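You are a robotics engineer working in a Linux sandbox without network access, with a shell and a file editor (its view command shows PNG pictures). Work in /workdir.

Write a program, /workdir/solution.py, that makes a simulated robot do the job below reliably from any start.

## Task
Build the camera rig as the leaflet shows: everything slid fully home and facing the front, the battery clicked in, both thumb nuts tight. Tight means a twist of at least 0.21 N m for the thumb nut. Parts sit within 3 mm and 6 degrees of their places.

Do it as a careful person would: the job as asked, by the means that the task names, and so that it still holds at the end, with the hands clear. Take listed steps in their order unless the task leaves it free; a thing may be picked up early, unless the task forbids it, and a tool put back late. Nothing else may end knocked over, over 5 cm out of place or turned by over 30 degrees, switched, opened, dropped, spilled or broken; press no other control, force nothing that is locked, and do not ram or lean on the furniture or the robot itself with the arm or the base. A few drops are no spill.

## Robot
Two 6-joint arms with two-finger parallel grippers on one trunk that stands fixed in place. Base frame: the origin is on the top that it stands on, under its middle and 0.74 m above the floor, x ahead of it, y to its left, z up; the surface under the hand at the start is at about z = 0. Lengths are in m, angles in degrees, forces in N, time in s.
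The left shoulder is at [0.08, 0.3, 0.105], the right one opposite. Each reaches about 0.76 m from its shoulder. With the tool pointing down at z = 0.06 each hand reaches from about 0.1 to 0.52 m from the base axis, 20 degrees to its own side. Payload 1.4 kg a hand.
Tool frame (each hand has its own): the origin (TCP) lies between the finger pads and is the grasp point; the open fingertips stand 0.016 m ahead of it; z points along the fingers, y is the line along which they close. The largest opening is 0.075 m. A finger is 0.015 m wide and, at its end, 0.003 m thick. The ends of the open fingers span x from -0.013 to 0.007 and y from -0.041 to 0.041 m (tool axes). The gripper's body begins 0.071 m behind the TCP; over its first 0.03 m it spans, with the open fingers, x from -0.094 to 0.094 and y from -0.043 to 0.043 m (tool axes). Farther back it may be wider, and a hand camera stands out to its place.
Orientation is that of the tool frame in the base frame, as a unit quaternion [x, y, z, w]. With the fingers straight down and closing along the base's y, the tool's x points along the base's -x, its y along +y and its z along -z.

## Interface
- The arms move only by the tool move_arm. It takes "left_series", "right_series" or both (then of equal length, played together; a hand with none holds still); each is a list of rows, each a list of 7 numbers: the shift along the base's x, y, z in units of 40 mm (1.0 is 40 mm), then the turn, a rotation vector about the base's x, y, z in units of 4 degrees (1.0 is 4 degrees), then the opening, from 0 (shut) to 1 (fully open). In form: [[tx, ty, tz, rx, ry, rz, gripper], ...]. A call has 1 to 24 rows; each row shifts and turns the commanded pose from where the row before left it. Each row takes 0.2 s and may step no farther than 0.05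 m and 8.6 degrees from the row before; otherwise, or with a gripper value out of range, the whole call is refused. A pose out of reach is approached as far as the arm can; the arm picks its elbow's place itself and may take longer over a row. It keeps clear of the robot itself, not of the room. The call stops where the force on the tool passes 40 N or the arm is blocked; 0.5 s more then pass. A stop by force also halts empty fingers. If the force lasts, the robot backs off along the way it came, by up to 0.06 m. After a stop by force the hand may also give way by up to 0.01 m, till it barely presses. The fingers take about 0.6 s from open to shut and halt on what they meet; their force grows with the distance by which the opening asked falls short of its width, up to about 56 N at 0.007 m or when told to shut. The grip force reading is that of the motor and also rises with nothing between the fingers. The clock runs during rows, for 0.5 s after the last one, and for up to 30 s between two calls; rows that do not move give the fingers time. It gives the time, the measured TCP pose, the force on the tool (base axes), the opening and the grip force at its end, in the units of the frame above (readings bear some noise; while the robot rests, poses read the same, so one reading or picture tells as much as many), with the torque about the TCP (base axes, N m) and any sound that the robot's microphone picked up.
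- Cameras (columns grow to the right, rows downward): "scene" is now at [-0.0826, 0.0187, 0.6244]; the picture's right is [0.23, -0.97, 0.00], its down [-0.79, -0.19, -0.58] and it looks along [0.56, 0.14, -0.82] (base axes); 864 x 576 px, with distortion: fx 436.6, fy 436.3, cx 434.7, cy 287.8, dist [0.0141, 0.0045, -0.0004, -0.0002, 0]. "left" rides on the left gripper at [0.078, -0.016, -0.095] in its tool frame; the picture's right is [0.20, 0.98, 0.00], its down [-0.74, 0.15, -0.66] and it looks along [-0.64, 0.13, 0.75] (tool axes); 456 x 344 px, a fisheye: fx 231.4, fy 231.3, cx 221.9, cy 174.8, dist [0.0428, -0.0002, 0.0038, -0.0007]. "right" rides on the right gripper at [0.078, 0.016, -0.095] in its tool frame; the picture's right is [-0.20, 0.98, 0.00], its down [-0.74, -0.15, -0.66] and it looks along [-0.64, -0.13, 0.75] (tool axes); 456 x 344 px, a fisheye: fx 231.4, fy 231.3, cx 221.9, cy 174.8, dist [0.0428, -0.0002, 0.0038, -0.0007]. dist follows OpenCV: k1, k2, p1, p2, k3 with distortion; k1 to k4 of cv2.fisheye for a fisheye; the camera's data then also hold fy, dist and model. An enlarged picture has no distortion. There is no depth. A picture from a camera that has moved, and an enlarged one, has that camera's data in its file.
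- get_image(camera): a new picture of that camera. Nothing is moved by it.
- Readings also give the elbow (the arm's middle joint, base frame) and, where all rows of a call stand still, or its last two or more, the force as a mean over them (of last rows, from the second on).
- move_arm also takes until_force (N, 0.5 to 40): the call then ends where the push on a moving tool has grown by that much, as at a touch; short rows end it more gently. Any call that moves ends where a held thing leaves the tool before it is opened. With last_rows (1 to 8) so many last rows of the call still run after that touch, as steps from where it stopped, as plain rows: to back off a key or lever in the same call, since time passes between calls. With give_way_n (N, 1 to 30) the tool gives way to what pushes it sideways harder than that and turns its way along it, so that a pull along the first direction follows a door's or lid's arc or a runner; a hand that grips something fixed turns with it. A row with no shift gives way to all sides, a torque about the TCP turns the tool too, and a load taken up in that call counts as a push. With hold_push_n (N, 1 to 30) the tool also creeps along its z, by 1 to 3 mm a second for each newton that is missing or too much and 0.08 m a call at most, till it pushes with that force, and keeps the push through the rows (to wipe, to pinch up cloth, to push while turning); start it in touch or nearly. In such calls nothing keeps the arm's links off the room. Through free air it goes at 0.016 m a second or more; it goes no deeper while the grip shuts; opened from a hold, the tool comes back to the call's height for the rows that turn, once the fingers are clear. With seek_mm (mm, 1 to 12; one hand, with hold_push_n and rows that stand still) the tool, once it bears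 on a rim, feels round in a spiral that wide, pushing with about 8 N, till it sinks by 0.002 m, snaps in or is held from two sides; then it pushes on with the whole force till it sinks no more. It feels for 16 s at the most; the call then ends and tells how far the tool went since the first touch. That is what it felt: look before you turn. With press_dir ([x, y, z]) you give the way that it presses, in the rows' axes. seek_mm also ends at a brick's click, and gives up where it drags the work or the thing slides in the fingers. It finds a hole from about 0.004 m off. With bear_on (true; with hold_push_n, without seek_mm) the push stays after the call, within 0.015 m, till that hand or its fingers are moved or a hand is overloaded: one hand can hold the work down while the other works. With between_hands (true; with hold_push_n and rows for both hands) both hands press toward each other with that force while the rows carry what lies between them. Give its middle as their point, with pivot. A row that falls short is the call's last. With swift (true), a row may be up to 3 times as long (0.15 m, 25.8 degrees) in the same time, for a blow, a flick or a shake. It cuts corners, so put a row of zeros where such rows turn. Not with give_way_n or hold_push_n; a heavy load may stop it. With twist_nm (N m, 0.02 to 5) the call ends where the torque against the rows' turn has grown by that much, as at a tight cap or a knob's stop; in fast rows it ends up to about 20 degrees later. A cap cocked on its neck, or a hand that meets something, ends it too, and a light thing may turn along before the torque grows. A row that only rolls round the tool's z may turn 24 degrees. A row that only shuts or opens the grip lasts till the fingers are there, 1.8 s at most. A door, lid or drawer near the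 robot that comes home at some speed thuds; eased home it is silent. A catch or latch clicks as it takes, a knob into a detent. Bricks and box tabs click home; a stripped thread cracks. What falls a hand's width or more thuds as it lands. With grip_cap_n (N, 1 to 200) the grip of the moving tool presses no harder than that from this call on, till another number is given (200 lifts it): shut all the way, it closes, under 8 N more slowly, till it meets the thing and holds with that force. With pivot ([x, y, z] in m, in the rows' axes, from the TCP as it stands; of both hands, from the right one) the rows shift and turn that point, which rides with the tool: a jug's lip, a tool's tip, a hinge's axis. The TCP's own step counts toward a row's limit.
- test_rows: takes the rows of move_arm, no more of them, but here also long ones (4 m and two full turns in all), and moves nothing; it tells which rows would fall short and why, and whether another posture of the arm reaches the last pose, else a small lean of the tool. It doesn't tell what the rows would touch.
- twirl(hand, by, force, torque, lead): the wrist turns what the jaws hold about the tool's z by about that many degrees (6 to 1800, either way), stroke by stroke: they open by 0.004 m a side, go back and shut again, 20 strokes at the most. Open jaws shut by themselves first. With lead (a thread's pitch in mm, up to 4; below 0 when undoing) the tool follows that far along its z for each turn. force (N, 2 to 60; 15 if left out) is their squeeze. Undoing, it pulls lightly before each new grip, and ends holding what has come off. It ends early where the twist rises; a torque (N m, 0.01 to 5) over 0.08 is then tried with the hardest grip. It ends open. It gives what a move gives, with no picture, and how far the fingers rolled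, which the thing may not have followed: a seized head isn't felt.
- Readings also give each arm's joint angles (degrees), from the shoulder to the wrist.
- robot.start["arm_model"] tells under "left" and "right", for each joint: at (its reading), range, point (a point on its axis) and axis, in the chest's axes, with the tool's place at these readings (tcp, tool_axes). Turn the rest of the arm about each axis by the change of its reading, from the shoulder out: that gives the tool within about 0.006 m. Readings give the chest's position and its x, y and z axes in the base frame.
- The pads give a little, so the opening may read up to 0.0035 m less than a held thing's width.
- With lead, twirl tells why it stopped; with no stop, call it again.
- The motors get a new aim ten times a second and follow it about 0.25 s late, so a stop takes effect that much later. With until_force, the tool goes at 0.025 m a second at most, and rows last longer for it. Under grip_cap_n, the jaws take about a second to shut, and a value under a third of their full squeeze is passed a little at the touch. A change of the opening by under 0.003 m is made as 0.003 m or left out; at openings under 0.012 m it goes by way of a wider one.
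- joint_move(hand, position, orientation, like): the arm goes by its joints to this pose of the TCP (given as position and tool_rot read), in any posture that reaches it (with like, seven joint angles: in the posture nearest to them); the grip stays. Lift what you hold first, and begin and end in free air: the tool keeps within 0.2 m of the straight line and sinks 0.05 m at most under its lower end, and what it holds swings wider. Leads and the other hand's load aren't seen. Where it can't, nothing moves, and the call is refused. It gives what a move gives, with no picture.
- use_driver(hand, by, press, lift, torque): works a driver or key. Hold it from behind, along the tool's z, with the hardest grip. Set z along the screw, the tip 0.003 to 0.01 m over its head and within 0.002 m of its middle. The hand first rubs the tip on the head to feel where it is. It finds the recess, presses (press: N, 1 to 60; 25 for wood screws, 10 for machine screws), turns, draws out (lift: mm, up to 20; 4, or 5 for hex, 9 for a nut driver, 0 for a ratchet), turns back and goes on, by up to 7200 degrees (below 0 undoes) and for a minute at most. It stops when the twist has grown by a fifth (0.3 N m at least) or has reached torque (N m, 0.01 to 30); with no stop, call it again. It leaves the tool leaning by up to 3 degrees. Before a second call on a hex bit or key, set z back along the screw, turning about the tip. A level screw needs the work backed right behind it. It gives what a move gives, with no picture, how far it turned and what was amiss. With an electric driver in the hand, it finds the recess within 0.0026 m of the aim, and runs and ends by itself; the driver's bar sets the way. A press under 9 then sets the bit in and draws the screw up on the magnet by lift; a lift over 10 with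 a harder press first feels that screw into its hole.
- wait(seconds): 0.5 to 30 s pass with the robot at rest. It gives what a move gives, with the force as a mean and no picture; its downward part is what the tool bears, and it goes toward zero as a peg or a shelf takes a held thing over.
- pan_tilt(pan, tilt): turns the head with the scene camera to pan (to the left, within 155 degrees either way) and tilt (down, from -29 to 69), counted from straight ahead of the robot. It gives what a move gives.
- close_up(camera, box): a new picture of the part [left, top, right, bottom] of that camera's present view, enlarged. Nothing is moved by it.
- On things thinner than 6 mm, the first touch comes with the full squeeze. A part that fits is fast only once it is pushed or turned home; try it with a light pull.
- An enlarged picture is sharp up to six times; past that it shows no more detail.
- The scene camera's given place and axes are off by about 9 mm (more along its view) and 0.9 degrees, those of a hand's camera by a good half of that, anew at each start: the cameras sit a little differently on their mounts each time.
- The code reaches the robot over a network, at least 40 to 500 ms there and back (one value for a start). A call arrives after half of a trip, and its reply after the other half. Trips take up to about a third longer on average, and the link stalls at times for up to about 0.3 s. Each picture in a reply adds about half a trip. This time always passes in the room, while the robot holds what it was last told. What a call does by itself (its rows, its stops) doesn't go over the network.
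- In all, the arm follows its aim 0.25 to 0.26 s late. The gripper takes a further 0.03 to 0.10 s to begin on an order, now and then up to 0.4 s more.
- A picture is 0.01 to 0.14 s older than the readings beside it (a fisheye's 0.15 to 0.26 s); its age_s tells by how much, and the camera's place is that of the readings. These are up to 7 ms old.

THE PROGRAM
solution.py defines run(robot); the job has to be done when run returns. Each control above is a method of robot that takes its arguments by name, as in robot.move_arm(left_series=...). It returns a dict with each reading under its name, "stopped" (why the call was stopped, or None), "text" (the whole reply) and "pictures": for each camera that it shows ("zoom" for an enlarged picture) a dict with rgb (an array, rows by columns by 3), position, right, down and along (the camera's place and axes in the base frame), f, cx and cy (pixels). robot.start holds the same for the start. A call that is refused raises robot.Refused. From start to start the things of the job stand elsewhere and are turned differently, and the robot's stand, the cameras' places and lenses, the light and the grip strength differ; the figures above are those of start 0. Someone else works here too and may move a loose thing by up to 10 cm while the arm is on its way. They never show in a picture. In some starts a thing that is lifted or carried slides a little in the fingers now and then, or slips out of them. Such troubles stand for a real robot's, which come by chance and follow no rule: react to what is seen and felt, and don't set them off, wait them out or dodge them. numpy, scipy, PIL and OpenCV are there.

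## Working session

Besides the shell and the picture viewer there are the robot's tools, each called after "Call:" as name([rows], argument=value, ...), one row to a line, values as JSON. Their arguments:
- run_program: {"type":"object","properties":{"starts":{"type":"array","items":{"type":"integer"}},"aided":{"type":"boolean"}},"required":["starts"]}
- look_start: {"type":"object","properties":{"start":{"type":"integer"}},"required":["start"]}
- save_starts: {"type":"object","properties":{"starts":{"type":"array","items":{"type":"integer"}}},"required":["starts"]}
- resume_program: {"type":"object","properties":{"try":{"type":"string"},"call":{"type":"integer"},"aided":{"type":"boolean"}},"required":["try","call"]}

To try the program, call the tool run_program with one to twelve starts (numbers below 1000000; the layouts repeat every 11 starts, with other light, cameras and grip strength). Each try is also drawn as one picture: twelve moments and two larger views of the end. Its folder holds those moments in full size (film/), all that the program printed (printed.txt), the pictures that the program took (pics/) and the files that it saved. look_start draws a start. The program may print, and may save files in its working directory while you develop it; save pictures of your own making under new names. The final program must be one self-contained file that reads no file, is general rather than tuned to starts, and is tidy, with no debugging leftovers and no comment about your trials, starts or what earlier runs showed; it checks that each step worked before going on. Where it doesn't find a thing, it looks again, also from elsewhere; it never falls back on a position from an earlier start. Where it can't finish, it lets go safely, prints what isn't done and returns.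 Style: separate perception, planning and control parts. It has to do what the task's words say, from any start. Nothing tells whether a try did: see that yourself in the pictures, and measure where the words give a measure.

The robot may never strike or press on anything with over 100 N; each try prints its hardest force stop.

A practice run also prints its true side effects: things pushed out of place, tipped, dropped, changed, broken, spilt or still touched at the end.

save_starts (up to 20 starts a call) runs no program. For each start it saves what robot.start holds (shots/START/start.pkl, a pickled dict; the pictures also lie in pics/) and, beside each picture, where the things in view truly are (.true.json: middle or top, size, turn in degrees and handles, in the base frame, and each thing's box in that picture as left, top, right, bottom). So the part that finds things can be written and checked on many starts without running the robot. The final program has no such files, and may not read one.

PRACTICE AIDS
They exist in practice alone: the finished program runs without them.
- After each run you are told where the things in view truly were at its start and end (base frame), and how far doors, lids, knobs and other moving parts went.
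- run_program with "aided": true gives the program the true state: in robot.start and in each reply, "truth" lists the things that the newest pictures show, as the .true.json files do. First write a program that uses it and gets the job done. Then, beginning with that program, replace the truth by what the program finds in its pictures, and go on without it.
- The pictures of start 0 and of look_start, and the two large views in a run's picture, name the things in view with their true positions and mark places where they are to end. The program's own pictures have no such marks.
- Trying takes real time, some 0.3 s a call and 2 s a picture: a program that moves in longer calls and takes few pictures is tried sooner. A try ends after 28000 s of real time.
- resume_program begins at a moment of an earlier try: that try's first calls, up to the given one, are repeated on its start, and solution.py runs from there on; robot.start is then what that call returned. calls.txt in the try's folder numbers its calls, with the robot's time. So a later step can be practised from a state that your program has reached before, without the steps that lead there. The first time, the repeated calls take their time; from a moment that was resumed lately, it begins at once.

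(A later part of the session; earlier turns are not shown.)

```bash
cd /workdir; cat src/i_control.py src/i_scout.py src/k_job.py
```

```text
# =====================================================================================
# Control: moving a soft arm with friction in its joints
# =====================================================================================

class Trouble(Exception):
    """A step did not work; it may be tried anew."""


class Driver:
    """Moves one arm. Postures are those that the joints should read; the commands lie beyond them.

    A small filter learns how far the robot's own aim lies from the reckoned one, the sag and the friction.
    """

    FRICTION = np.array([0.25, 0.45, 0.55, 0.43, 0.4, 0.38]) * DEG
    SCATTER = np.array([0.12, 0.18, 0.18, 0.18, 0.12, 0.14]) * DEG
    AIM_DOUBT = np.diag(np.concatenate([spread_of(2.5, 0.5), np.zeros(12)]) ** 2)
    ROWS = 24

    def __init__(self, world, arm):
        self.world, self.robot, self.arm, self.kinematics = world, world.robot, arm, arm.kinematics
        self.command, self.opening, self.squeeze = arm.q.copy(), WIDEST, None
        self.lean, self.sag, self.friction = np.zeros(6), np.zeros(6), self.FRICTION.copy()
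        self.doubt = self.AIM_DOUBT + np.diag(np.concatenate([np.zeros(6), self.SCATTER, 0.2 * self.FRICTION]) ** 2)
        self.force, self.moment, self.heard = np.zeros(3), np.zeros(3), ""

    def rows(self, commands):
        """Rows of move_arm through some commanded postures, split where they are too long."""
        rows, before = [], self.kinematics.tool(self.command)
        for q in commands:
            q = np.clip(q, self.kinematics.low + 0.3 * DEG, self.kinematics.high - 0.3 * DEG)
            distance, angle = pose_gap(before, self.kinematics.tool(q))
            count = int(max(distance / 0.045, angle / (7.5 * DEG))) + 1
            for T in self.kinematics.tool(np.linspace(self.command, q, count + 1)[1:]):
                rows.append([*(T[:3, 3] - before[:3, 3]) / 0.04, *rotvec(T[:3, :3] @ before[:3, :3].T) / (4 * DEG),
                             self.opening / WIDEST])
                before = T
            self.command = q
        return np.array(rows).tolist()

    def send(self, commands, **options):
        hand, rows = self.arm.hand, self.rows(commands)
        for first in range(0, len(rows), self.ROWS):
            reply = self.robot.move_arm(**{hand + "_series": rows[first:first + self.ROWS]}, **options)
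            self.world.read(reply)
            self.force, self.moment = np.array(reply[hand + "_contact_force"]), np.array(reply[hand + "_ft_torque"])
            self.heard += "".join(line for line in reply["text"].split("\n") if line.startswith("heard"))
            if reply["stopped"] or "out of reach" in reply["text"]:
                self.command, self.lean = self.arm.q.copy(), np.zeros(6)
                self.doubt += 2 * self.AIM_DOUBT
                if reply["stopped"] or rows[first + self.ROWS:]:
                    raise Trouble(f"the {hand} arm was stopped: {reply['stopped'] or 'out of reach'}")
            if self.arm.load is not None and not self.arm.load.grasp.fills(self.arm.width):
                raise Trouble(f"the {self.arm.load.kind} has slipped")

    def give(self, q, force, point):
        """How far the commands must lie beyond a posture for the hand to exert a force at a point of the tool."""
        q = q + self.arm.links.bends(q)
        lever = self.kinematics.tool(q)[:3, :3] @ point
        return self.kinematics.jacobian(q).T @ np.concatenate([force, np.cross(lever, force)]) / Kinematics.STIFFNESS

    def bearing(self, q):
        """The part of the command that carries the load."""
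        load = self.arm.load
        if load is None:
            return self.sag
        return self.sag + self.give(q, 9.81 * HANDLINGS[load.kind].mass * Z, apply(load.local, load.model.centre))

    def commands(self, postures):
        found, before = [], self.arm.q
        for q in postures:
            self.lean = np.clip(self.lean + (q - before) / (0.15 * DEG), -1, 1)
            found.append(q + self.lean * self.friction + self.bearing(q))
            before = q
        return found

    def learn(self, start):
        """Takes in where the joints have come to rest in free air."""
        q, axes = self.arm.q, np.eye(6)
        axes[3:, 3:] = self.kinematics.tool(q)[:3, :3]
        slopes = np.hstack([np.linalg.solve(self.kinematics.jacobian(q), axes), np.eye(6), np.diag(self.lean)])
        sliding = (np.abs(self.lean) > 0.99) & (np.abs(q - start) > 0.1 * DEG)
        noise = np.diag(np.where(sliding, self.SCATTER, self.friction) ** 2)
        miss = self.command - self.lean * self.friction - self.bearing(q) - q
        if miss @ np.linalg.solve(slopes @ self.doubt @ slopes.T + noise, miss) > 40:
            self.doubt += self.AIM_DOUBT
        gain = self.doubt @ slopes.T @ np.linalg.inv(slopes @ self.doubt @ slopes.T + noise)
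        step = gain @ miss
        self.doubt -= gain @ slopes @ self.doubt
        self.command = self.command - slopes[:, :6] @ step[:6]
        self.sag, self.friction = self.sag + step[6:12], self.friction + step[12:]

    def forget(self, travel):
        """The sag that was learnt in one place holds less in the next."""
        keep = np.ones(18)
        keep[6:12] = math.exp(-travel / 0.12 - 0.05)
        self.sag = self.sag * keep[6:12]
        self.doubt = self.doubt * np.outer(keep, keep) + np.diag((1 - keep ** 2) * np.tile(1.3 * self.SCATTER, 3) ** 2)

    def follow(self, postures, free=True):
        """Passes through postures, one a row; free tells that nothing is touched at the end."""
        start = self.arm.q
        if free:
            self.forget(stride(start, postures[-1]))
        commands = self.commands(postures)
        self.send(commands + commands[-1:])
        distance, angle = pose_gap(*self.kinematics.tool(np.array([postures[-1], self.arm.q])))
        if free and (distance > 0.025 or angle > 7 * DEG):
            self.doubt += 4 * self.AIM_DOUBT
            raise Trouble(f"the {self.arm.hand} arm has met something")
        if free:
            self.learn(start)

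    def home_in(self, goal, onward, miss, tolerance, attempts=8):
        """Comes up to a posture till miss() is small, each joint from the side that it will go on from."""
        run_up = np.where(onward < goal, -1, 1) * np.maximum(np.abs(onward - goal), 0.3 * DEG)
        for attempt in range(attempts):
            self.follow([goal - share * run_up for share in (0.7, 1, 1, 0.6, 0.3, 0.1, 0)], free=False)
            self.sag = self.sag + (0.8 if attempt < 2 else 0.55) * np.clip(goal - self.arm.q, -DEG, DEG)
            if miss() < tolerance * (1 + 0.1 * attempt):
                break

    def carry_on(self, changes):
        """Shifts the present command by some changes of posture, one a row."""
        commands = list(self.command + changes)
        self.send(commands + commands[-1:])

    def press(self, postures, force, point, ramp=2):
        """Passes through postures while the hand exerts a force (base axes) at a point of the tool."""
        postures = [postures[0]] * (ramp - 1) + list(postures)
        commands = [command + min(1, (i + 1) / ramp) * self.give(q, force, point)
                    for i, (q, command) in enumerate(zip(postures, self.commands(postures)))]
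        self.send(commands + commands[-1:])

    def bear_down(self, force, point):
        """Builds up a strong force for a moment. The arm yields so far under it that the call may be stopped."""
        q = self.arm.q
        give, easy = self.give(q, force, point), q + self.bearing(q)
        gentle = min(0.7, 0.08 / pose_gap(*self.kinematics.tool(np.array([q, q + give])))[0])
        try:
            self.send([easy + share * give for share in (*np.linspace(0, gentle, 5)[1:], gentle, 1, 1, gentle, gentle / 2, 0, 0)])
        except Trouble:
            self.relax()

    def relax(self, rows=2):
        """Takes the force off where the hand stands."""
        self.lean = np.zeros(6)
        easy = self.arm.q + self.bearing(self.arm.q)
        self.send([*np.linspace(self.command, easy, rows)[1:], easy])

    def posture(self, T):
        q, room = self.arm.posture_for(T)
        if np.min(room) < 0:
            raise Trouble(f"a pose is out of the {self.arm.hand} arm's reach")
        return q

    def first_free(self, tools):
        """The posture for the first of some tool poses that is within reach and has room, or else for the last."""
        q, room = self.arm.posture_for(np.array(tools))
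        fitting = np.flatnonzero((room > 2 * DEG) & (self.space().clearance(q) > 5 * MM))
        return q[fitting[0]] if len(fitting) else self.posture(tools[-1])

    def postures_near(self, tools):
        """Postures for tool poses, kept within the joints' ranges."""
        q = self.arm.posture_for(np.array(tools))[0]
        return list(np.clip(q, self.kinematics.low + DEG, self.kinematics.high - DEG))

    def line(self, goal, step=8 * MM):
        """Postures along the straight way to a true tool pose."""
        start = self.arm.tool.pose()
        distance, angle = pose_gap(start, goal)
        count = int(max(distance, 0.15 * angle) / step) + 1
        return self.posture(np.array([blend(start, goal, (i + 1) / count) for i in range(count)]))

    def glide(self, goal, step=8 * MM, free=True):
        self.follow(self.line(goal, step), free)

    def withdraw(self, offset):
        """Shifts the hand (base axes); where a joint is at its end, the hand leans instead."""
        postures, start = [self.arm.q], self.kinematics.tool(self.arm.q)
        for share in np.linspace(0, 1, int(np.linalg.norm(offset) / (6 * MM)) + 2)[1:]:
            postures.append(self.kinematics.nearest(pose(share * offset) @ start, postures[-1]))
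        self.follow(postures[1:], free=False)

    def space(self):
        load = self.arm.load
        return Space(self.arm, self.world.obstacles(self.arm), self.world.wall,
                     self.opening if load is None else self.arm.width, None if load is None else (load.model, load.local))

    def way_to(self, goal, demands):
        """A way to a posture that keeps the first gap and height of some that it can."""
        space = self.space()
        demands = demands or [(0.025, 0.11)] * (self.arm.load is None) + [(0.025, 0.0), (0.01, 0.0)]
        return next(filter(None, (Router(space, self.arm.q, goal, *demand).find() for demand in demands)), None)

    def travel(self, goal, demands=()):
        """Goes through free space to a posture, the slower the nearer it is to something."""
        space, way = self.space(), self.way_to(goal, demands)
        if way is None:
            raise Trouble(f"there is no free way for the {self.arm.hand} arm")
        postures = []
        for a, b in zip(way, way[1:]):
            fine = between(a, b, 4 * MM)
            along = stride(a, fine)
            pace = np.clip(4 * MM + 0.7 * space.clearance(fine), 6 * MM, 0.04)
            pace[[0, -1]] = np.minimum(pace[[0, -1]], 0.01)
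            pace = np.sqrt((pace ** 2 + 0.012 * np.abs(along[:, None] - along)).min(1))
            times = np.concatenate([[0], np.cumsum(np.diff(along) / pace[1:])])
            shares = np.interp(np.linspace(0, times[-1], int(times[-1]) + 2)[1:], times, np.linspace(0, 1, len(fine)))
            postures += list(a + shares[:, None] * (b - a))
        self.follow(postures)

    def shut(self, squeeze):
        options = {} if squeeze == self.squeeze else {"grip_cap_n": squeeze}
        self.opening, self.squeeze = 0.0, squeeze
        self.send([self.command] * 3, **options)

    def close_to(self, width):
        """Closes the fingers to a width and no farther. They make no small steps, so they open again for each try."""
        asked, self.squeeze = width - 0.4 * MM, None
        for _ in range(6):
            self.opening = width + 7 * MM
            self.send([self.command] * 2, grip_cap_n=200)
            self.opening = asked
            self.send([self.command] * 3)
            if abs(self.arm.width - width) < 0.22 * MM:
                break
            asked -= np.clip(0.6 * (self.arm.width - width), -0.25 * MM, 0.25 * MM)

    def open(self, opening):
        self.opening = min(opening, WIDEST)
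        self.follow([self.arm.q] * 3, free=False)

    def park(self, demands=()):
        """Folds the arm away to its own side."""
        postures = np.array([self.arm.folded(swing) for swing in (110, 125, 95, 140)])
        if stride(postures, self.arm.q).min() > 0.03:
            self.travel(postures[self.space().clearance(postures).argmax()], demands)


class Drivers(dict):
    """The drivers of both arms."""

    def __init__(self, world):
        super().__init__({arm: Driver(world, arm) for arm in world.arms})

    def use(self, arm):
        """An arm's driver, once the other arm is out of its way."""
        for other, driver in self.items():
            if other is not arm:
                driver.park()
        return self[arm]


# =====================================================================================
# Control: looking about
# =====================================================================================

class Scout:
    """Moves the head and the hands' cameras about to find the things and to check on them."""

    CAUTIOUS = ((0.06, 0.13), (0.035, 0.12), (0.02, 0.1))

    def __init__(self, world, drivers):
        self.world, self.drivers, self.finder = world, drivers, Finder(world)

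    def survey(self, bodies, tilt=52):
        world = self.world
        self.finder.search(world.scene, [(world.turn_head(pan, tilt), world.scene.pose()) for pan in (45, -45, 0)], bodies)

    def go_to_lookout(self, lookouts):
        """Brings a hand to the best of some lookouts that it can get to."""
        for arm, q in lookouts[:4]:
            driver = self.drivers.use(arm)
            driver.opening = WIDEST
            if driver.way_to(q, self.CAUTIOUS) is not None:
                driver.travel(q, self.CAUTIOUS)
                return arm
        return None

    def look_at(self, body, arms, distance, gap, earlier):
        """Brings a hand to where its camera sees a thing well, from a new side."""
        points = apply(body.pose(), body.model.skin(14 * MM)[:, 0])
        arm = self.go_to_lookout(plan_lookout(self.world, arms, points, np.ones(len(points)), distance, gap, body, earlier))
        if arm is not None:
            earlier.append(arm.camera.pose()[:3, 3])
        return arm

    def look_round(self, arm, view, reach=0.5):
        """Checks the things on the table that a hand's camera shows, and searches for those that are missed."""
        world, camera = self.world, arm.camera
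        distances = {body: np.linalg.norm(body.centre() - camera.pose()[:3, 3]) for body in world.known()
                     if body.parent is None and body.kind != "easel"}
        self.finder.check(view, camera, [body for body in sorted(distances, key=distances.get)
                                         if distances[body] < (reach if body.found_from is None else 0.65)])
        if world.missing():
            self.finder.search(camera, [(view, camera.pose())], world.missing())

    def calibrate(self, arm):
        """Learns an arm's errors from how its camera sees the stand and the things round it."""
        world, stand, earlier, fitted = self.world, self.world.the("stand"), [], 0
        for _ in range(6):
            if self.look_at(stand, [arm], 0.45, 0.07 if fitted == 0 else 0.05, earlier) is None:
                continue
            view = world.picture(arm.camera)
            sighting = Sighting(world, view, arm.camera, stand, stand.pieces())
            if sighting.score > 0.75 and sighting.length > 0.6:
                sighting.believe(stand)
                self.look_round(arm, view)
                fitted += 1
                if fitted == 2:
                    break
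        if not fitted:
            raise Trouble(f"the {arm.hand} hand's camera does not find the stand")

    def start(self):
        """Gets to know the cameras, the arms and the table."""
        world = self.world
        for side, arm in zip((1, -1), world.arms):
            world.find_mount(arm)
            world.look(world.scene, [world.plates], np.array([0.06, side * 0.23, 0]), 0.07)
        landmarks = [world.the("stand"), world.the("easel")]
        self.survey(landmarks, 48)
        for arm, driver in self.drivers.items():
            driver.withdraw(max(0.0, 0.19 - arm.tool.pose()[2, 3]) * Z)
        if landmarks[0].astray:
            self.survey([body for body in landmarks if body.astray], 42)
        for driver in self.drivers.values():
            driver.park(self.CAUTIOUS)
        self.survey(world.missing())
        if landmarks[0].astray:
            raise Trouble("the stand is not to be seen")
        for arm in world.arms:
            self.calibrate(arm)

    def make_sure(self):
        """Looks from another side at each thing that has been seen from one side only."""
        world, eyes = self.world, {}
        for _ in world.bodies:
            body = next((body for body in world.known() if body.found_from is not None), None)
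            if body is None:
                break
            earlier = eyes.setdefault(body, [body.found_from])
            arm = self.look_at(body, world.arms, 0.4, 0.05, earlier)
            if arm is not None:
                self.look_round(arm, world.picture(arm.camera))
            if arm is None or len(earlier) > 2:
                body.found_from = None

    def find_missing(self, rounds):
        """Looks from place after place till nothing is missed."""
        world, earlier = self.world, []
        self.make_sure()
        for round_ in range(rounds):
            if not world.missing():
                break
            if round_ == 5:
                self.finder.unseen[:], world.mistakes = 1, []
                for body in world.missing():
                    body.tumbled = body.kind in HANDLINGS
            if round_ % 4 == 1:
                self.survey(world.missing())
            else:
                weights = self.finder.prospects() + 1e-9
                arm = self.go_to_lookout(plan_lookout(world, world.arms, Finder.FIELD, weights, 0.45, 0.05, None, earlier[-2:]))
                if arm is not None:
                    earlier.append(arm.camera.pose()[:3, 3])
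                    self.look_round(arm, world.picture(arm.camera))
            self.make_sure()
        self.finder.unseen[:] = 1

    def overlook(self, body, hold):
        """Looks from above a grasp at a thing and its neighbours; tells whether all is as it was planned for."""
        world, arm, driver = self.world, hold.arm, self.drivers.use(hold.arm)
        before = {other: other.pose() for other in world.known() if np.linalg.norm(other.centre() - body.centre()) < 0.2}
        tool = body.pose() @ hold.tool() @ shift(z=-0.05)
        driver.opening = WIDEST
        driver.travel(plan_overlook(driver.space(), tool))
        self.look_round(arm, world.picture(arm.camera), 0.35)
        earlier = [arm.camera.pose()[:3, 3]]
        for attempt in range(3):
            if body.astray or body.certainty > Finder.SURE:
                break
            looker = self.look_at(body, world.arms, 0.3, 0.03, earlier) if attempt else arm
            if looker is not None:
                self.finder.reconsider(looker.camera, body)
        body.certainty, body.found_from = 2 * Finder.SURE, None
        gaps = np.array([pose_gap(T, other.pose()) for other, T in before.items()])
        return not any(other.astray for other in before) and (gaps < [8 * MM, 8 * DEG]).all()


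# =====================================================================================
# The job
# =====================================================================================

class Job:
    """Goes through the leaflet's steps; a step that fails is cleared up and tried anew."""

    ATTEMPTS = 8
    UNLOCKED = ("camera", "hood", "light", "microphone", "filter", "windshield")

    def __init__(self, robot):
        self.world = World(robot)
        self.drivers = Drivers(self.world)
        self.scout = Scout(self.world, self.drivers)
        self.handler = Handler(self.world, self.drivers, self.scout)
        self.fitting, self.done = None, []

    def persist(self, action, attempts):
        """Tells whether an action worked in one of so many attempts."""
        for _ in range(attempts):
            try:
                action()
                return True
            except (Trouble, self.world.robot.Refused, ValueError) as trouble:
                print(f"Setback: {trouble}.")
                self.world.setbacks += 1
        return False

    def part_for(self, joint):
        """The thing that is in a joint already, or else the nearest one that is free."""
        seat = apply(self.world.the(joint.host).pose(), np.array(joint.seat) * MM)
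        parts = [body for body in self.world.bodies
                 if body.kind == joint.kind and (body.joint is None or body.joint.name == joint.name)]
        return min(parts, key=lambda body: (body.joint is None, body.grasp is None, body.astray,
                                            np.linalg.norm(body.centre() - seat)))

    def fitting_for(self, joint):
        return FITTINGS.get(joint.kind, Fitting)(self.handler, joint, self.part_for(joint), self.world.the(joint.host))

    def clear_up(self, keep):
        """Frees the hands after a setback; a part that was on its way to its seat may be kept in hand."""
        fitting, self.fitting = self.fitting, None
        keep = keep and fitting is not None and fitting.arm is not None
        if fitting is not None:
            fitting.body.setbacks += 1
            keep = keep and fitting.may_keep_hold()
            if fitting.arm is not None and fitting.arm.load is fitting.body:
                fitting.break_off()
        for arm in self.world.arms:
            if arm.load is not None and not self.handler.is_held(arm):
                self.handler.give_up_lost(arm)
            if arm.load is None:
                self.handler.get_clear(arm)
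        for arm in self.world.arms:
            if arm.load is not None and not keep:
                self.handler.set_down(arm)

    def is_busy(self):
        return self.fitting is not None or any(arm.load is not None for arm in self.world.arms)

    def fit(self, joint, tolerance):
        if self.is_busy():
            self.clear_up(keep=True)
        if not self.is_busy():
            self.scout.find_missing(12 if self.part_for(joint).astray or self.world.the(joint.host).astray else 3)
        fitting = self.fitting_for(joint)
        for body in (fitting.body, fitting.host):
            if body.astray:
                raise Trouble(f"the {body.kind} is not to be found")
        self.fitting = fitting
        fitting.run(tolerance)
        self.fitting = None

    def refit(self, joint):
        if self.is_busy() or self.part_for(joint).astray or self.fitting_for(joint).has_shifted():
            self.fit(joint, 2 * MM)

    def review(self, joints):
        """Looks once more at those of some finished steps that nothing locks, and mends what has come undone."""
        for joint in joints:
            if joint.kind in self.UNLOCKED and not self.persist(lambda: self.refit(joint), 3):
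                self.done.remove(joint.name)
                self.persist(self.withdraw, 3)

    def build(self):
        for joint in JOINTS:
            if joint.name not in self.done:
                if not self.persist(lambda: self.fit(joint, 1.5 * MM), self.ATTEMPTS):
                    return
                self.done.append(joint.name)
                self.review([under for under in self.finished()
                             if under.kind == joint.host and not self.fitting_for(under).seated(2 * MM)])
        self.persist(self.withdraw, 3)
        self.review(self.finished())

    def finished(self):
        return [joint for joint in JOINTS if joint.name in self.done]

    def withdraw(self):
        self.clear_up(keep=False)
        for driver in self.drivers.values():
            driver.park()

    def run(self):
        if self.persist(self.scout.start, 2):
            self.build()
        self.persist(self.withdraw, 3)
        undone = [joint.name for joint in JOINTS if joint.name not in self.done]
        print("Not done: " + ", ".join(undone) + "." if undone else "The rig is built.")


def run(robot):
    Job(robot).run()
```

```bash
cd /workdir; cat src/e_belief.py src/f_world.py
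```

```text
# =====================================================================================
# Perception: one Kalman filter for the arms, the cameras and the things
# =====================================================================================

def adjoint(T):
    """Takes a twist from the axes of a pose to the axes that the pose is given in."""
    x, y, z = T[:3, 3]
    A = np.zeros((6, 6))
    A[:3, :3] = A[3:, 3:] = T[:3, :3]
    A[:3, 3:] = np.array([[0, -z, y], [z, 0, -x], [-y, x, 0]]) @ T[:3, :3]
    return A


def scatter(deviations, axes):
    """The covariance of a frame's twist, from its deviations about some axes within the frame."""
    root = adjoint(axes) * deviations
    return root @ root.T


class Belief:
    """The joint covariance of the errors of all frames."""

    def __init__(self):
        self.owners, self.covariance = [], np.zeros((0, 0))

    def add(self, owner, deviations):
        first = len(self.covariance)
        self.owners.append(owner)
        self.covariance = np.pad(self.covariance, (0, len(deviations)))
        slots = slice(first, len(self.covariance))
        self.covariance[slots, slots] = np.diag(deviations ** 2)
        return slots

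    def transform(self, slots, rows):
        """Makes some unknowns stand for the given combinations of all unknowns."""
        self.covariance[slots] = rows @ self.covariance
        self.covariance[:, slots] = self.covariance @ rows.T

    def scale(self, slots, factor):
        self.covariance[slots] *= factor
        self.covariance[:, slots] *= factor

    def update(self, frame, origin, seen, information, pull):
        """Takes in a measurement of a frame's pose against an origin, as a twist from the pose `seen`."""
        total = np.zeros(len(self.covariance))
        for _ in range(2):
            slopes = frame.slopes(origin)
            across = self.covariance @ slopes.T
            gain = across @ np.linalg.inv(np.eye(6) + information @ slopes @ across)
            present = pose_twist(inv(seen) @ frame.pose_in(origin))
            step = gain @ (pull + information @ (slopes @ total - present)) - total
            for owner in self.owners:
                owner.nudge(step[owner.slots])
            total += step
        self.covariance = self.covariance - gain @ information @ across.T
        self.covariance = (self.covariance + self.covariance.T) / 2


class Frame:
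    """A pose that is fixed to a parent (None: the table) and is known up to a small twist."""

    def __init__(self, belief, parent, local, deviations):
        self.belief, self.parent, self.local = belief, parent, local
        self.slots = belief.add(self, deviations)

    def pose(self):
        return self.local if self.parent is None else self.parent.pose() @ self.local

    def pose_in(self, origin):
        return self.pose() if origin is None else inv(origin.pose()) @ self.pose()

    def twists(self):
        """How the frame moves, in base axes, with each unknown of the belief."""
        twists = np.zeros((6, len(self.belief.covariance))) if self.parent is None else self.parent.twists()
        twists[:, self.slots] += adjoint(self.pose())
        return twists

    def slopes(self, origin):
        """How the frame moves against an origin, in its own axes, with each unknown."""
        return adjoint(inv(self.pose())) @ (self.twists() - (0 if origin is None else origin.twists()))

    def doubt(self, origin):
        slopes = self.slopes(origin)
        return slopes @ self.belief.covariance @ slopes.T

    def nudge(self, step):
        self.local = self.local @ twist_pose(step)

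    def attach(self, parent):
        """Lets the frame move with another parent from now on."""
        self.belief.transform(self.slots, self.slopes(parent))
        self.parent, self.local = parent, self.pose_in(parent)

    def place(self, parent, local, deviations):
        """Forgets where the frame was."""
        self.parent, self.local = parent, local
        self.belief.scale(self.slots, 0.0)
        self.loosen(deviations)

    def relabel(self, symmetry):
        """Describes the same thing by axes that are turned by one of its symmetries."""
        rows = np.zeros((6, len(self.belief.covariance)))
        rows[:, self.slots] = adjoint(inv(symmetry))
        self.belief.transform(self.slots, rows)
        self.local = self.local @ symmetry

    def loosen(self, deviations, axes=np.eye(4)):
        """Allows for an unseen motion, given about some axes within the frame."""
        self.belief.covariance[self.slots, self.slots] += scatter(deviations, axes)

    def expect(self, origin, local, deviations, axes=np.eye(4)):
        """Takes in that the frame has about this pose against an origin."""
        root = adjoint(inv(axes)) / deviations[:, None]
        self.belief.update(self, origin, local, root.T @ root, np.zeros(6))


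class Links:
    """The chain of an arm. Unknown are its footing, each joint's zero, and how each bends under its load."""

    MASSES = np.array([1.47, 0.98, 0.47, 0.4, 0.7])
    BACKLASH = 0.12 * DEG

    def __init__(self, belief, kinematics, q):
        self.kinematics, self.q, self.play = kinematics, q, 0.0
        self.base = Frame(belief, None, pose(kinematics.base, rot(-0.8 * DEG * Y)),
                          spread_of([30, 15, 15], [0.35, 0.4, 0.15]))
        self.errors = DEG * np.array([0, 0.25, 0.35, 0, 0, 0, 0, 0.045, 0.02, 0.47, 1.2, 0])
        self.slots = belief.add(self, DEG * np.array([0.4, 0.4, 0.7, 2.5, 1.4, 2.5, 0, 0.02, 0.03, 0.2, 0.3, 0.4]))

    def read(self, q):
        self.play = np.clip(self.play + q[0] - self.q[0], -self.BACKLASH, self.BACKLASH)
        self.q = q

    def gravity(self, q):
        """The torque that the arm's own weight puts on each joint."""
        points, axes, T = self.kinematics.chain(q)
        hand = T[..., :3, 3] - 0.04 * T[..., :3, 0] - 0.1 * T[..., :3, 2]
        centres = np.concatenate([(points[..., 1:4, :] + points[..., 2:5, :]) / 2, points[..., 4:5, :], hand[..., None, :]], -2)
        carried = np.triu(np.ones((6, 6)))[:, 1:] * self.MASSES * 9.81
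        moment = carried @ centres - carried.sum(1)[:, None] * points
        return moment[..., 0] * axes[..., 1] - moment[..., 1] * axes[..., 0]

    def bends(self, q):
        """True joint angles less the read ones."""
        return self.errors[:6] + self.errors[6:] * self.gravity(q)

    def footing(self):
        return self.base.pose() @ pose(-self.kinematics.base)

    def true_angles(self):
        return self.q + self.bends(self.q) - self.play * np.eye(6)[0]

    def pose(self):
        return self.footing() @ self.kinematics.tool(self.true_angles())

    def twists(self):
        points, axes, _ = self.kinematics.chain(self.true_angles())
        joints = adjoint(self.footing()) @ np.hstack([np.cross(points, axes), axes]).T
        twists = self.base.twists()
        twists[:, self.slots] += np.hstack([joints, joints * self.gravity(self.q)])
        return twists

    def nudge(self, step):
        self.errors = self.errors + step


class Slack(Frame):
    """What the chain's model leaves out; it changes as the arm moves."""

    SIZE = spread_of(1.0, 0.3)

    def __init__(self, belief, links):
        super().__init__(belief, links, np.eye(4), self.SIZE)

    def fade(self, travel):
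        keep = math.exp(-travel / 0.2 - min(travel / 0.05, 0.06))
        self.local = twist_pose(keep * pose_twist(self.local))
        self.belief.scale(self.slots, keep)
        self.loosen(self.SIZE * math.sqrt(1 - keep ** 2))


class Body(Frame):
    """One of the things. `grasp` tells how it is held and `joint` where it has been fitted.

    A thing is `astray` till it is found, and `tumbled` if it may lie in any way.
    Its `certainty` is the evidence against its facing another way.
    `found_from` is the eye that found it, till a look from another side has borne that out.
    """

    def __init__(self, belief, kind, local, deviations):
        super().__init__(belief, None, local, deviations)
        self.kind, self.model = kind, MODELS[kind]
        self.grasp, self.pressed_to, self.joint, self.setbacks = None, 0.0, None, 0
        self.astray, self.tumbled, self.certainty, self.found_from = True, False, 0.0, None

    def relabel(self, symmetry):
        super().relabel(symmetry)
        if self.grasp is not None:
            self.grasp = self.grasp._replace(tool=inv(symmetry) @ self.grasp.tool)

    def centre(self):
        return apply(self.pose(), self.model.centre)

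    def pieces(self):
        """The thing's shape; foam is as flat as the fingers press it."""
        if self.grasp is None or not self.grasp.pinch.soft:
            return [(self.model, np.eye(4))]
        axes, share = pose(self.model.centre, self.grasp.tool[:3, :3]), (self.pressed_to + 0.6 * MM) / self.grasp.width()
        return [(self.model, axes @ np.diag([1, np.clip(share, 0.4, 1), 1, 1]) @ inv(axes))]

    def level_axes(self):
        """Axes at the thing's middle that lie like those of the base."""
        return pose(self.model.centre, self.pose()[:3, :3].T)

    def was_seen(self):
        return self.centre()[2] > -0.5

    def play(self):
        """How the thing may have moved unseen: in the fingers, on its host or on the table."""
        if self.grasp is not None:
            return scatter(spread_of([4, 0.1, 4], [0.2, 7, 0.2]), self.grasp.pads())
        if self.parent is not None:
            way = 0.0 if self.joint is None else np.abs(self.joint.way)
            return scatter(spread_of(1 + 3 * way, 1.5), pose(self.model.centre))
        return scatter(spread_of([4, 4, 0.05], [0.05, 0.05, 4]), self.level_axes())


# =====================================================================================
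# Perception: the arms, the cameras and the things, kept up to date by looking
# =====================================================================================

WIDEST = 0.075
BERTH = 0.02
NOWHERE = shift(z=-2)
INVENTORY = ("stand", "easel", "holder", "filter", "camera", "battery", "hood", "grip", "grip", "bar", "nut", "nut",
             "light", "microphone", "windshield")


def tool_reading(reply, hand):
    return pose(reply[hand + "_position"], Rotation.from_quat(reply[hand + "_tool_rot"]).as_matrix())


class Camera(Frame):
    """A camera on its mount; `wide` is a full picture of it, which tells its lens."""

    def __init__(self, belief, name, parent, local, deviations, wide):
        super().__init__(belief, parent, local, deviations)
        self.name, self.wide = name, wide

    def pixels(self, points):
        return self.wide.project(apply(inv(self.pose()), points))

    def sees(self, point, border=10):
        return apply(inv(self.pose()), point)[2] > 0.03 and bool(self.wide.shows(self.pixels(point), border))

    def window(self, centre, radius):
        """The box in the full picture round a ball, or None if that takes about the whole picture."""
        size = self.wide.size
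        pixels = self.pixels(centre + radius * np.vstack([self.pose()[:3, :2].T, -self.pose()[:3, :2].T]))
        shape = size / size[1] if self.name == "scene" else np.ones(2)
        half = max((np.ptp(pixels, axis=0) / shape).max(), size[1] / 7) * shape / 2
        if half[1] > 0.42 * size[1]:
            return None
        middle = np.clip((pixels.min(0) + pixels.max(0)) / 2, half + 1, size - half - 1)
        return [int(round(v)) for v in (*(middle - half), *(middle + half))]


class Arm:
    """What is known of one arm. Its readings place the TCP best in the middle of its field, pointing down."""

    ZEROED_AT = np.array([0, 25, 75, 80, 0, 0]) * DEG

    def __init__(self, belief, hand, start):
        self.hand, self.kinematics = hand, Kinematics(hand, start["arm_model"][hand])
        reading = tool_reading(start, hand)
        self.q, self.width, self.load = self.kinematics.solve(reading)[0], start[hand + "_gripper_width"], None
        self.links = Links(belief, self.kinematics, self.ZEROED_AT)
        self.tool = Slack(belief, self.links)
        self.tool.expect(None, self.kinematics.tool(self.ZEROED_AT), spread_of(2.5, 90))
        self.links.read(self.q)
        wide = View(start["pictures"][hand], hand)
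        self.camera = Camera(belief, hand, self.tool, inv(reading) @ wide.given, spread_of(np.array([4, 4, 7]), 0.35), wide)

    def read(self, reply):
        q = self.kinematics.measure(reply[self.hand + "_joint angles"], tool_reading(reply, self.hand))
        self.tool.fade(stride(self.q, q))
        self.links.read(q)
        self.q, self.width = q, reply[self.hand + "_gripper_width"]
        if self.load is not None:
            self.load.pressed_to = self.width

    def true_tool(self, q):
        """Where the tool truly is at these readings."""
        return self.links.footing() @ self.kinematics.tool(q + self.links.bends(q)) @ self.tool.local

    def posture_for(self, T, rough=False):
        """The readings at which the tool truly has this pose, and their room to the joints' ends."""
        q, room = self.kinematics.solve(inv(self.links.footing()) @ T @ inv(self.tool.local))
        q = q - (self.links.errors[:6] if rough else self.links.bends(q))
        return q, np.minimum(room, np.minimum(q - self.kinematics.low, self.kinematics.high - q).min(-1))

    def tool_for(self, T):
        """The tool's pose that gives the load this pose."""
        return T @ inv(self.load.local)

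    def folded(self, swing=110):
        """The posture in which the arm is drawn in, swung so many degrees to its own side."""
        return np.array([-self.kinematics.sign * swing, -25, 100, 75, 0, 0]) * DEG

    def hand_pieces(self, width):
        """Fingers and palm in the tool's axes."""
        return [(finger, shift(y=side * width / 2)) for side, finger in zip(SIDES, FINGERS)] + [(PALMS[self.hand], np.eye(4))]

    def link_piece(self, q, berth=0.0):
        rods = [Drum(a / MM, b / MM, (radius + berth) / MM, WHITE, drawn=False)
                for (a, b), radius in zip(self.kinematics.limbs(q), Kinematics.LIMB_RADII)]
        return Model(rods), inv(self.kinematics.tool(q))

    def fingers(self):
        return self.hand_pieces(self.width)[:2]

    def pieces(self, berth=0.0):
        return self.hand_pieces(self.width) + [self.link_piece(self.q, berth)]


class Sighting:
    """How well a frame's models fit one picture, and what that tells of its pose."""

    def __init__(self, world, view, camera, frame, pieces, leeway=0.0):
        self.camera, self.seen = camera, frame.pose_in(camera)
        belief, eye = world.belief, camera.pose()
        corners = np.vstack([apply(local, model.corners) for model, local in pieces])
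        centre, radius = corners.mean(0), np.linalg.norm(np.ptp(corners, axis=0)) / 2
        self.floor, self.leeway = scatter(spread_of(0.3, 0.3 * MM / radius / DEG), pose(centre)), leeway
        slopes = frame.slopes(camera)
        prior = slopes @ belief.covariance @ slopes.T + self.floor + leeway
        follow = belief.covariance @ slopes.T @ np.linalg.inv(prior)
        stray = 2.5 * math.sqrt(np.trace(prior[:3, :3]))
        others = [(other.pose(), other.slopes(None) @ follow, parts)
                  for other, parts in world.in_line(camera, frame, apply(frame.pose(), centre), radius + stray)]
        eye_follows = camera.slopes(None) @ follow

        def place(x):
            moved = eye @ twist_pose(eye_follows @ x)
            own = moved @ self.seen @ twist_pose(x)
            poses = [own @ local for _, local in pieces]
            for T, follows, parts in others:
                T = T @ twist_pose(follows @ x)
                poses += [T @ local for _, local in parts]
            return [moved], poses

        models = [model for model, _ in pieces + [part for *_, parts in others for part in parts]]
        fit = Fit([view], models, range(len(pieces)), place, prior).run(searches=1 + (stray > 3 * MM) + (stray > 0.02))
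        self.fit, self.score, self.length = fit, fit.score, sum(fit.length.values())
        self.shown = self.length > min(0.03, 1.5 * radius)
        self.good = self.shown and self.score > 0.5
        self.evidence = (self.score - 0.65) * self.length / (6 * MM)
        sharpness = np.linalg.inv(fit.covariance)
        self.information, self.pull = sharpness - fit.prior, sharpness @ fit.x

    def beats(self, other):
        """Whether this fit, which had more leeway, is clearly the better one."""
        return self.good and self.score > max(0.7, other.score + 0.06 + 0.008 / self.length) and self.length > 0.6 * other.length

    def believe(self, frame):
        frame.belief.covariance[frame.slots, frame.slots] += self.leeway
        blur = np.linalg.inv(np.eye(6) + self.information @ self.floor)
        frame.belief.update(frame, self.camera, self.seen, blur @ self.information, blur @ self.pull)


class World:
    """Everything on the table."""

    def __init__(self, robot):
        self.robot, self.belief, self.setbacks = robot, Belief(), 0
        self.arms = [Arm(self.belief, hand, robot.start) for hand in HANDS]
        self.bodies = [Body(self.belief, kind, NOWHERE, np.zeros(6)) for kind in INVENTORY]
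        self.on_table, self.mistakes = [arm.kinematics.base[:2] for arm in self.arms], []
        wide = View(robot.start["pictures"]["scene"], "scene")
        self.neck = Frame(self.belief, None, wide.given, spread_of(0.3, 0.04))
        self.scene = Camera(self.belief, "scene", self.neck, np.eye(4), spread_of(np.array([6, 6, 12]), 0.7), wide)
        self.plates = Body(self.belief, "plates", np.eye(4), spread_of(0.3, 0.03))

    @property
    def wall(self):
        """A plane just behind the easel, past which no arm goes."""
        easel = self.the("easel")
        T = easel.pose() if easel.was_seen() else flat_pose(0.8, 0, -math.pi / 2)
        return np.append(-T[:3, 1], T[:3, 1] @ T[:3, 3] + 0.2)

    def the(self, kind):
        return next(body for body in self.bodies if body.kind == kind)

    def known(self):
        return [body for body in self.bodies if not body.astray]

    def missing(self):
        return [body for body in self.bodies if body.astray]

    def lose(self, body):
        """Marks a thing as missed, and forgets a place that was never borne out; the filter and its holder go together."""
        pair = self.the("filter"), self.the("holder")
        together = body in pair and not pair[0].tumbled and np.linalg.norm(pair[0].centre() - pair[1].centre()) < 0.04
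        mistaken = (pair[1] if together else body).found_from is not None
        for missed in pair if together else [body]:
            missed.astray, missed.found_from = True, None
            if mistaken:
                self.mistakes.append((missed.kind, missed.centre()))
                missed.place(None, NOWHERE, np.zeros(6))

    def read(self, reply):
        for arm in self.arms:
            arm.read(reply)

    def loose(self):
        return [body for body in self.known() if body.kind in HANDLINGS and body.parent is None]

    def other(self, arm):
        return next(other for other in self.arms if other is not arm)

    def things(self, without=()):
        return [(POLE, np.eye(4))] + [(body.model, body.pose()) for body in self.bodies if body not in without]

    def obstacles(self, arm, without=()):
        """Models and poses of all that an arm has to keep off."""
        other = self.other(arm)
        return self.things([arm.load, *without]) + [(model, other.tool.pose() @ local) for model, local in other.pieces(BERTH)]

    def obstacles_when_parked(self, arm, without):
        """The same once the other arm is folded away."""
        other = self.other(arm)
        model, local = other.link_piece(other.folded(), BERTH + 0.01)
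        return self.things(without) + [(model, other.true_tool(other.folded()) @ local)]

    def family(self, body):
        """A thing and all that it is fitted on, from the stand up."""
        return (self.family(body.parent) if body.parent in self.bodies else []) + [body]

    def in_view(self, camera):
        """The frames, with their pieces, that a camera may show."""
        groups = [(body, body.pieces()) for body in self.known()]
        groups += [(self.plates, [(POLE, np.eye(4))])] * (camera is not self.scene)
        return groups + [(arm.tool, arm.fingers() if camera is arm.camera else arm.pieces()) for arm in self.arms]

    def screens(self, camera, without=None):
        """Models and poses of all that may hide something from a camera."""
        return [(model, frame.pose() @ local) for frame, pieces in self.in_view(camera) if frame is not without
                for model, local in pieces]

    def in_line(self, camera, frame, centre, radius):
        """The frames, with their pieces, that a camera sees before or behind a ball."""
        eye = camera.pose()[:3, 3]

        def cone(point, size):
            return unit(point - eye), math.asin(min(1.0, size / np.linalg.norm(point - eye)))

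        axis, angle = cone(centre, radius)
        for other, pieces in self.in_view(camera):
            cones = [cone(apply(other.pose() @ local, model.centre), model.radius) for model, local in pieces]
            near = [piece for piece, (way, width) in zip(pieces, cones)
                    if width > 1.5 or math.acos(np.clip(way @ axis, -1, 1)) < angle + width]
            if near and other is not frame:
                yield other, near

    def turn_head(self, pan, tilt):
        self.read(self.robot.pan_tilt(pan=float(np.clip(pan, -150, 150)), tilt=float(np.clip(tilt, -25, 68))))
        self.scene.wide = self.picture(self.scene)
        self.neck.place(None, self.scene.wide.given, spread_of(0.3, 0.04))
        return self.scene.wide

    def face(self, point):
        way = point - self.scene.pose()[:3, 3]
        return self.turn_head(math.atan2(point[1], point[0]) / DEG, math.atan2(-way[2], math.hypot(*way[:2])) / DEG)

    def picture(self, camera, centre=None, radius=None):
        """A new picture: the full one, or a ball enlarged."""
        if camera is self.scene and centre is not None and not camera.sees(centre, 70):
            self.face(centre)
        window = None if centre is None else camera.window(centre, radius)
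        if window is None:
            return View(self.robot.get_image(camera=camera.name)["pictures"][camera.name], camera.name)
        return View(self.robot.close_up(camera=camera.name, box=window)["pictures"]["zoom"], camera.name)

    def best_sighting(self, view, camera, body):
        """Fits a thing to a picture; where it does not fit well, it may have moved a little."""
        best = Sighting(self, view, camera, body, body.pieces())
        for factor, enough in ((1.0, 1.0 if body.grasp is None else 1.2), (6.0, 0.75)):
            if best.shown and best.score < enough:
                wider = Sighting(self, view, camera, body, body.pieces(), factor * body.play())
                best = wider if wider.beats(best) else best
        return best

    def observe(self, view, camera, body):
        sighting = self.best_sighting(view, camera, body)
        if sighting.good:
            sighting.believe(body)
        return sighting

    def look(self, camera, bodies, centre=None, radius=None):
        """Takes one picture and refines these bodies by it, one after the other."""
        view = self.picture(camera, centre, radius)
        return {body: self.observe(view, camera, body) for body in bodies}

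    def look_at(self, camera, body, along=()):
        stray = 2.5 * math.sqrt(np.linalg.eigvalsh(body.doubt(camera)[:3, :3])[-1])
        return self.look(camera, [body, *along], body.centre(), body.model.radius + stray + 8 * MM)[body]

    def find_mount(self, arm):
        """Learns where a hand's camera sits from the open fingers that it shows."""
        view = self.picture(arm.camera, apply(arm.tool.pose(), [-0.005, 0, 0]), 0.058)
        sighting = Sighting(self, view, arm.camera, arm.tool, arm.fingers())
        if sighting.good:
            sighting.believe(arm.tool)
        return sighting.good
```

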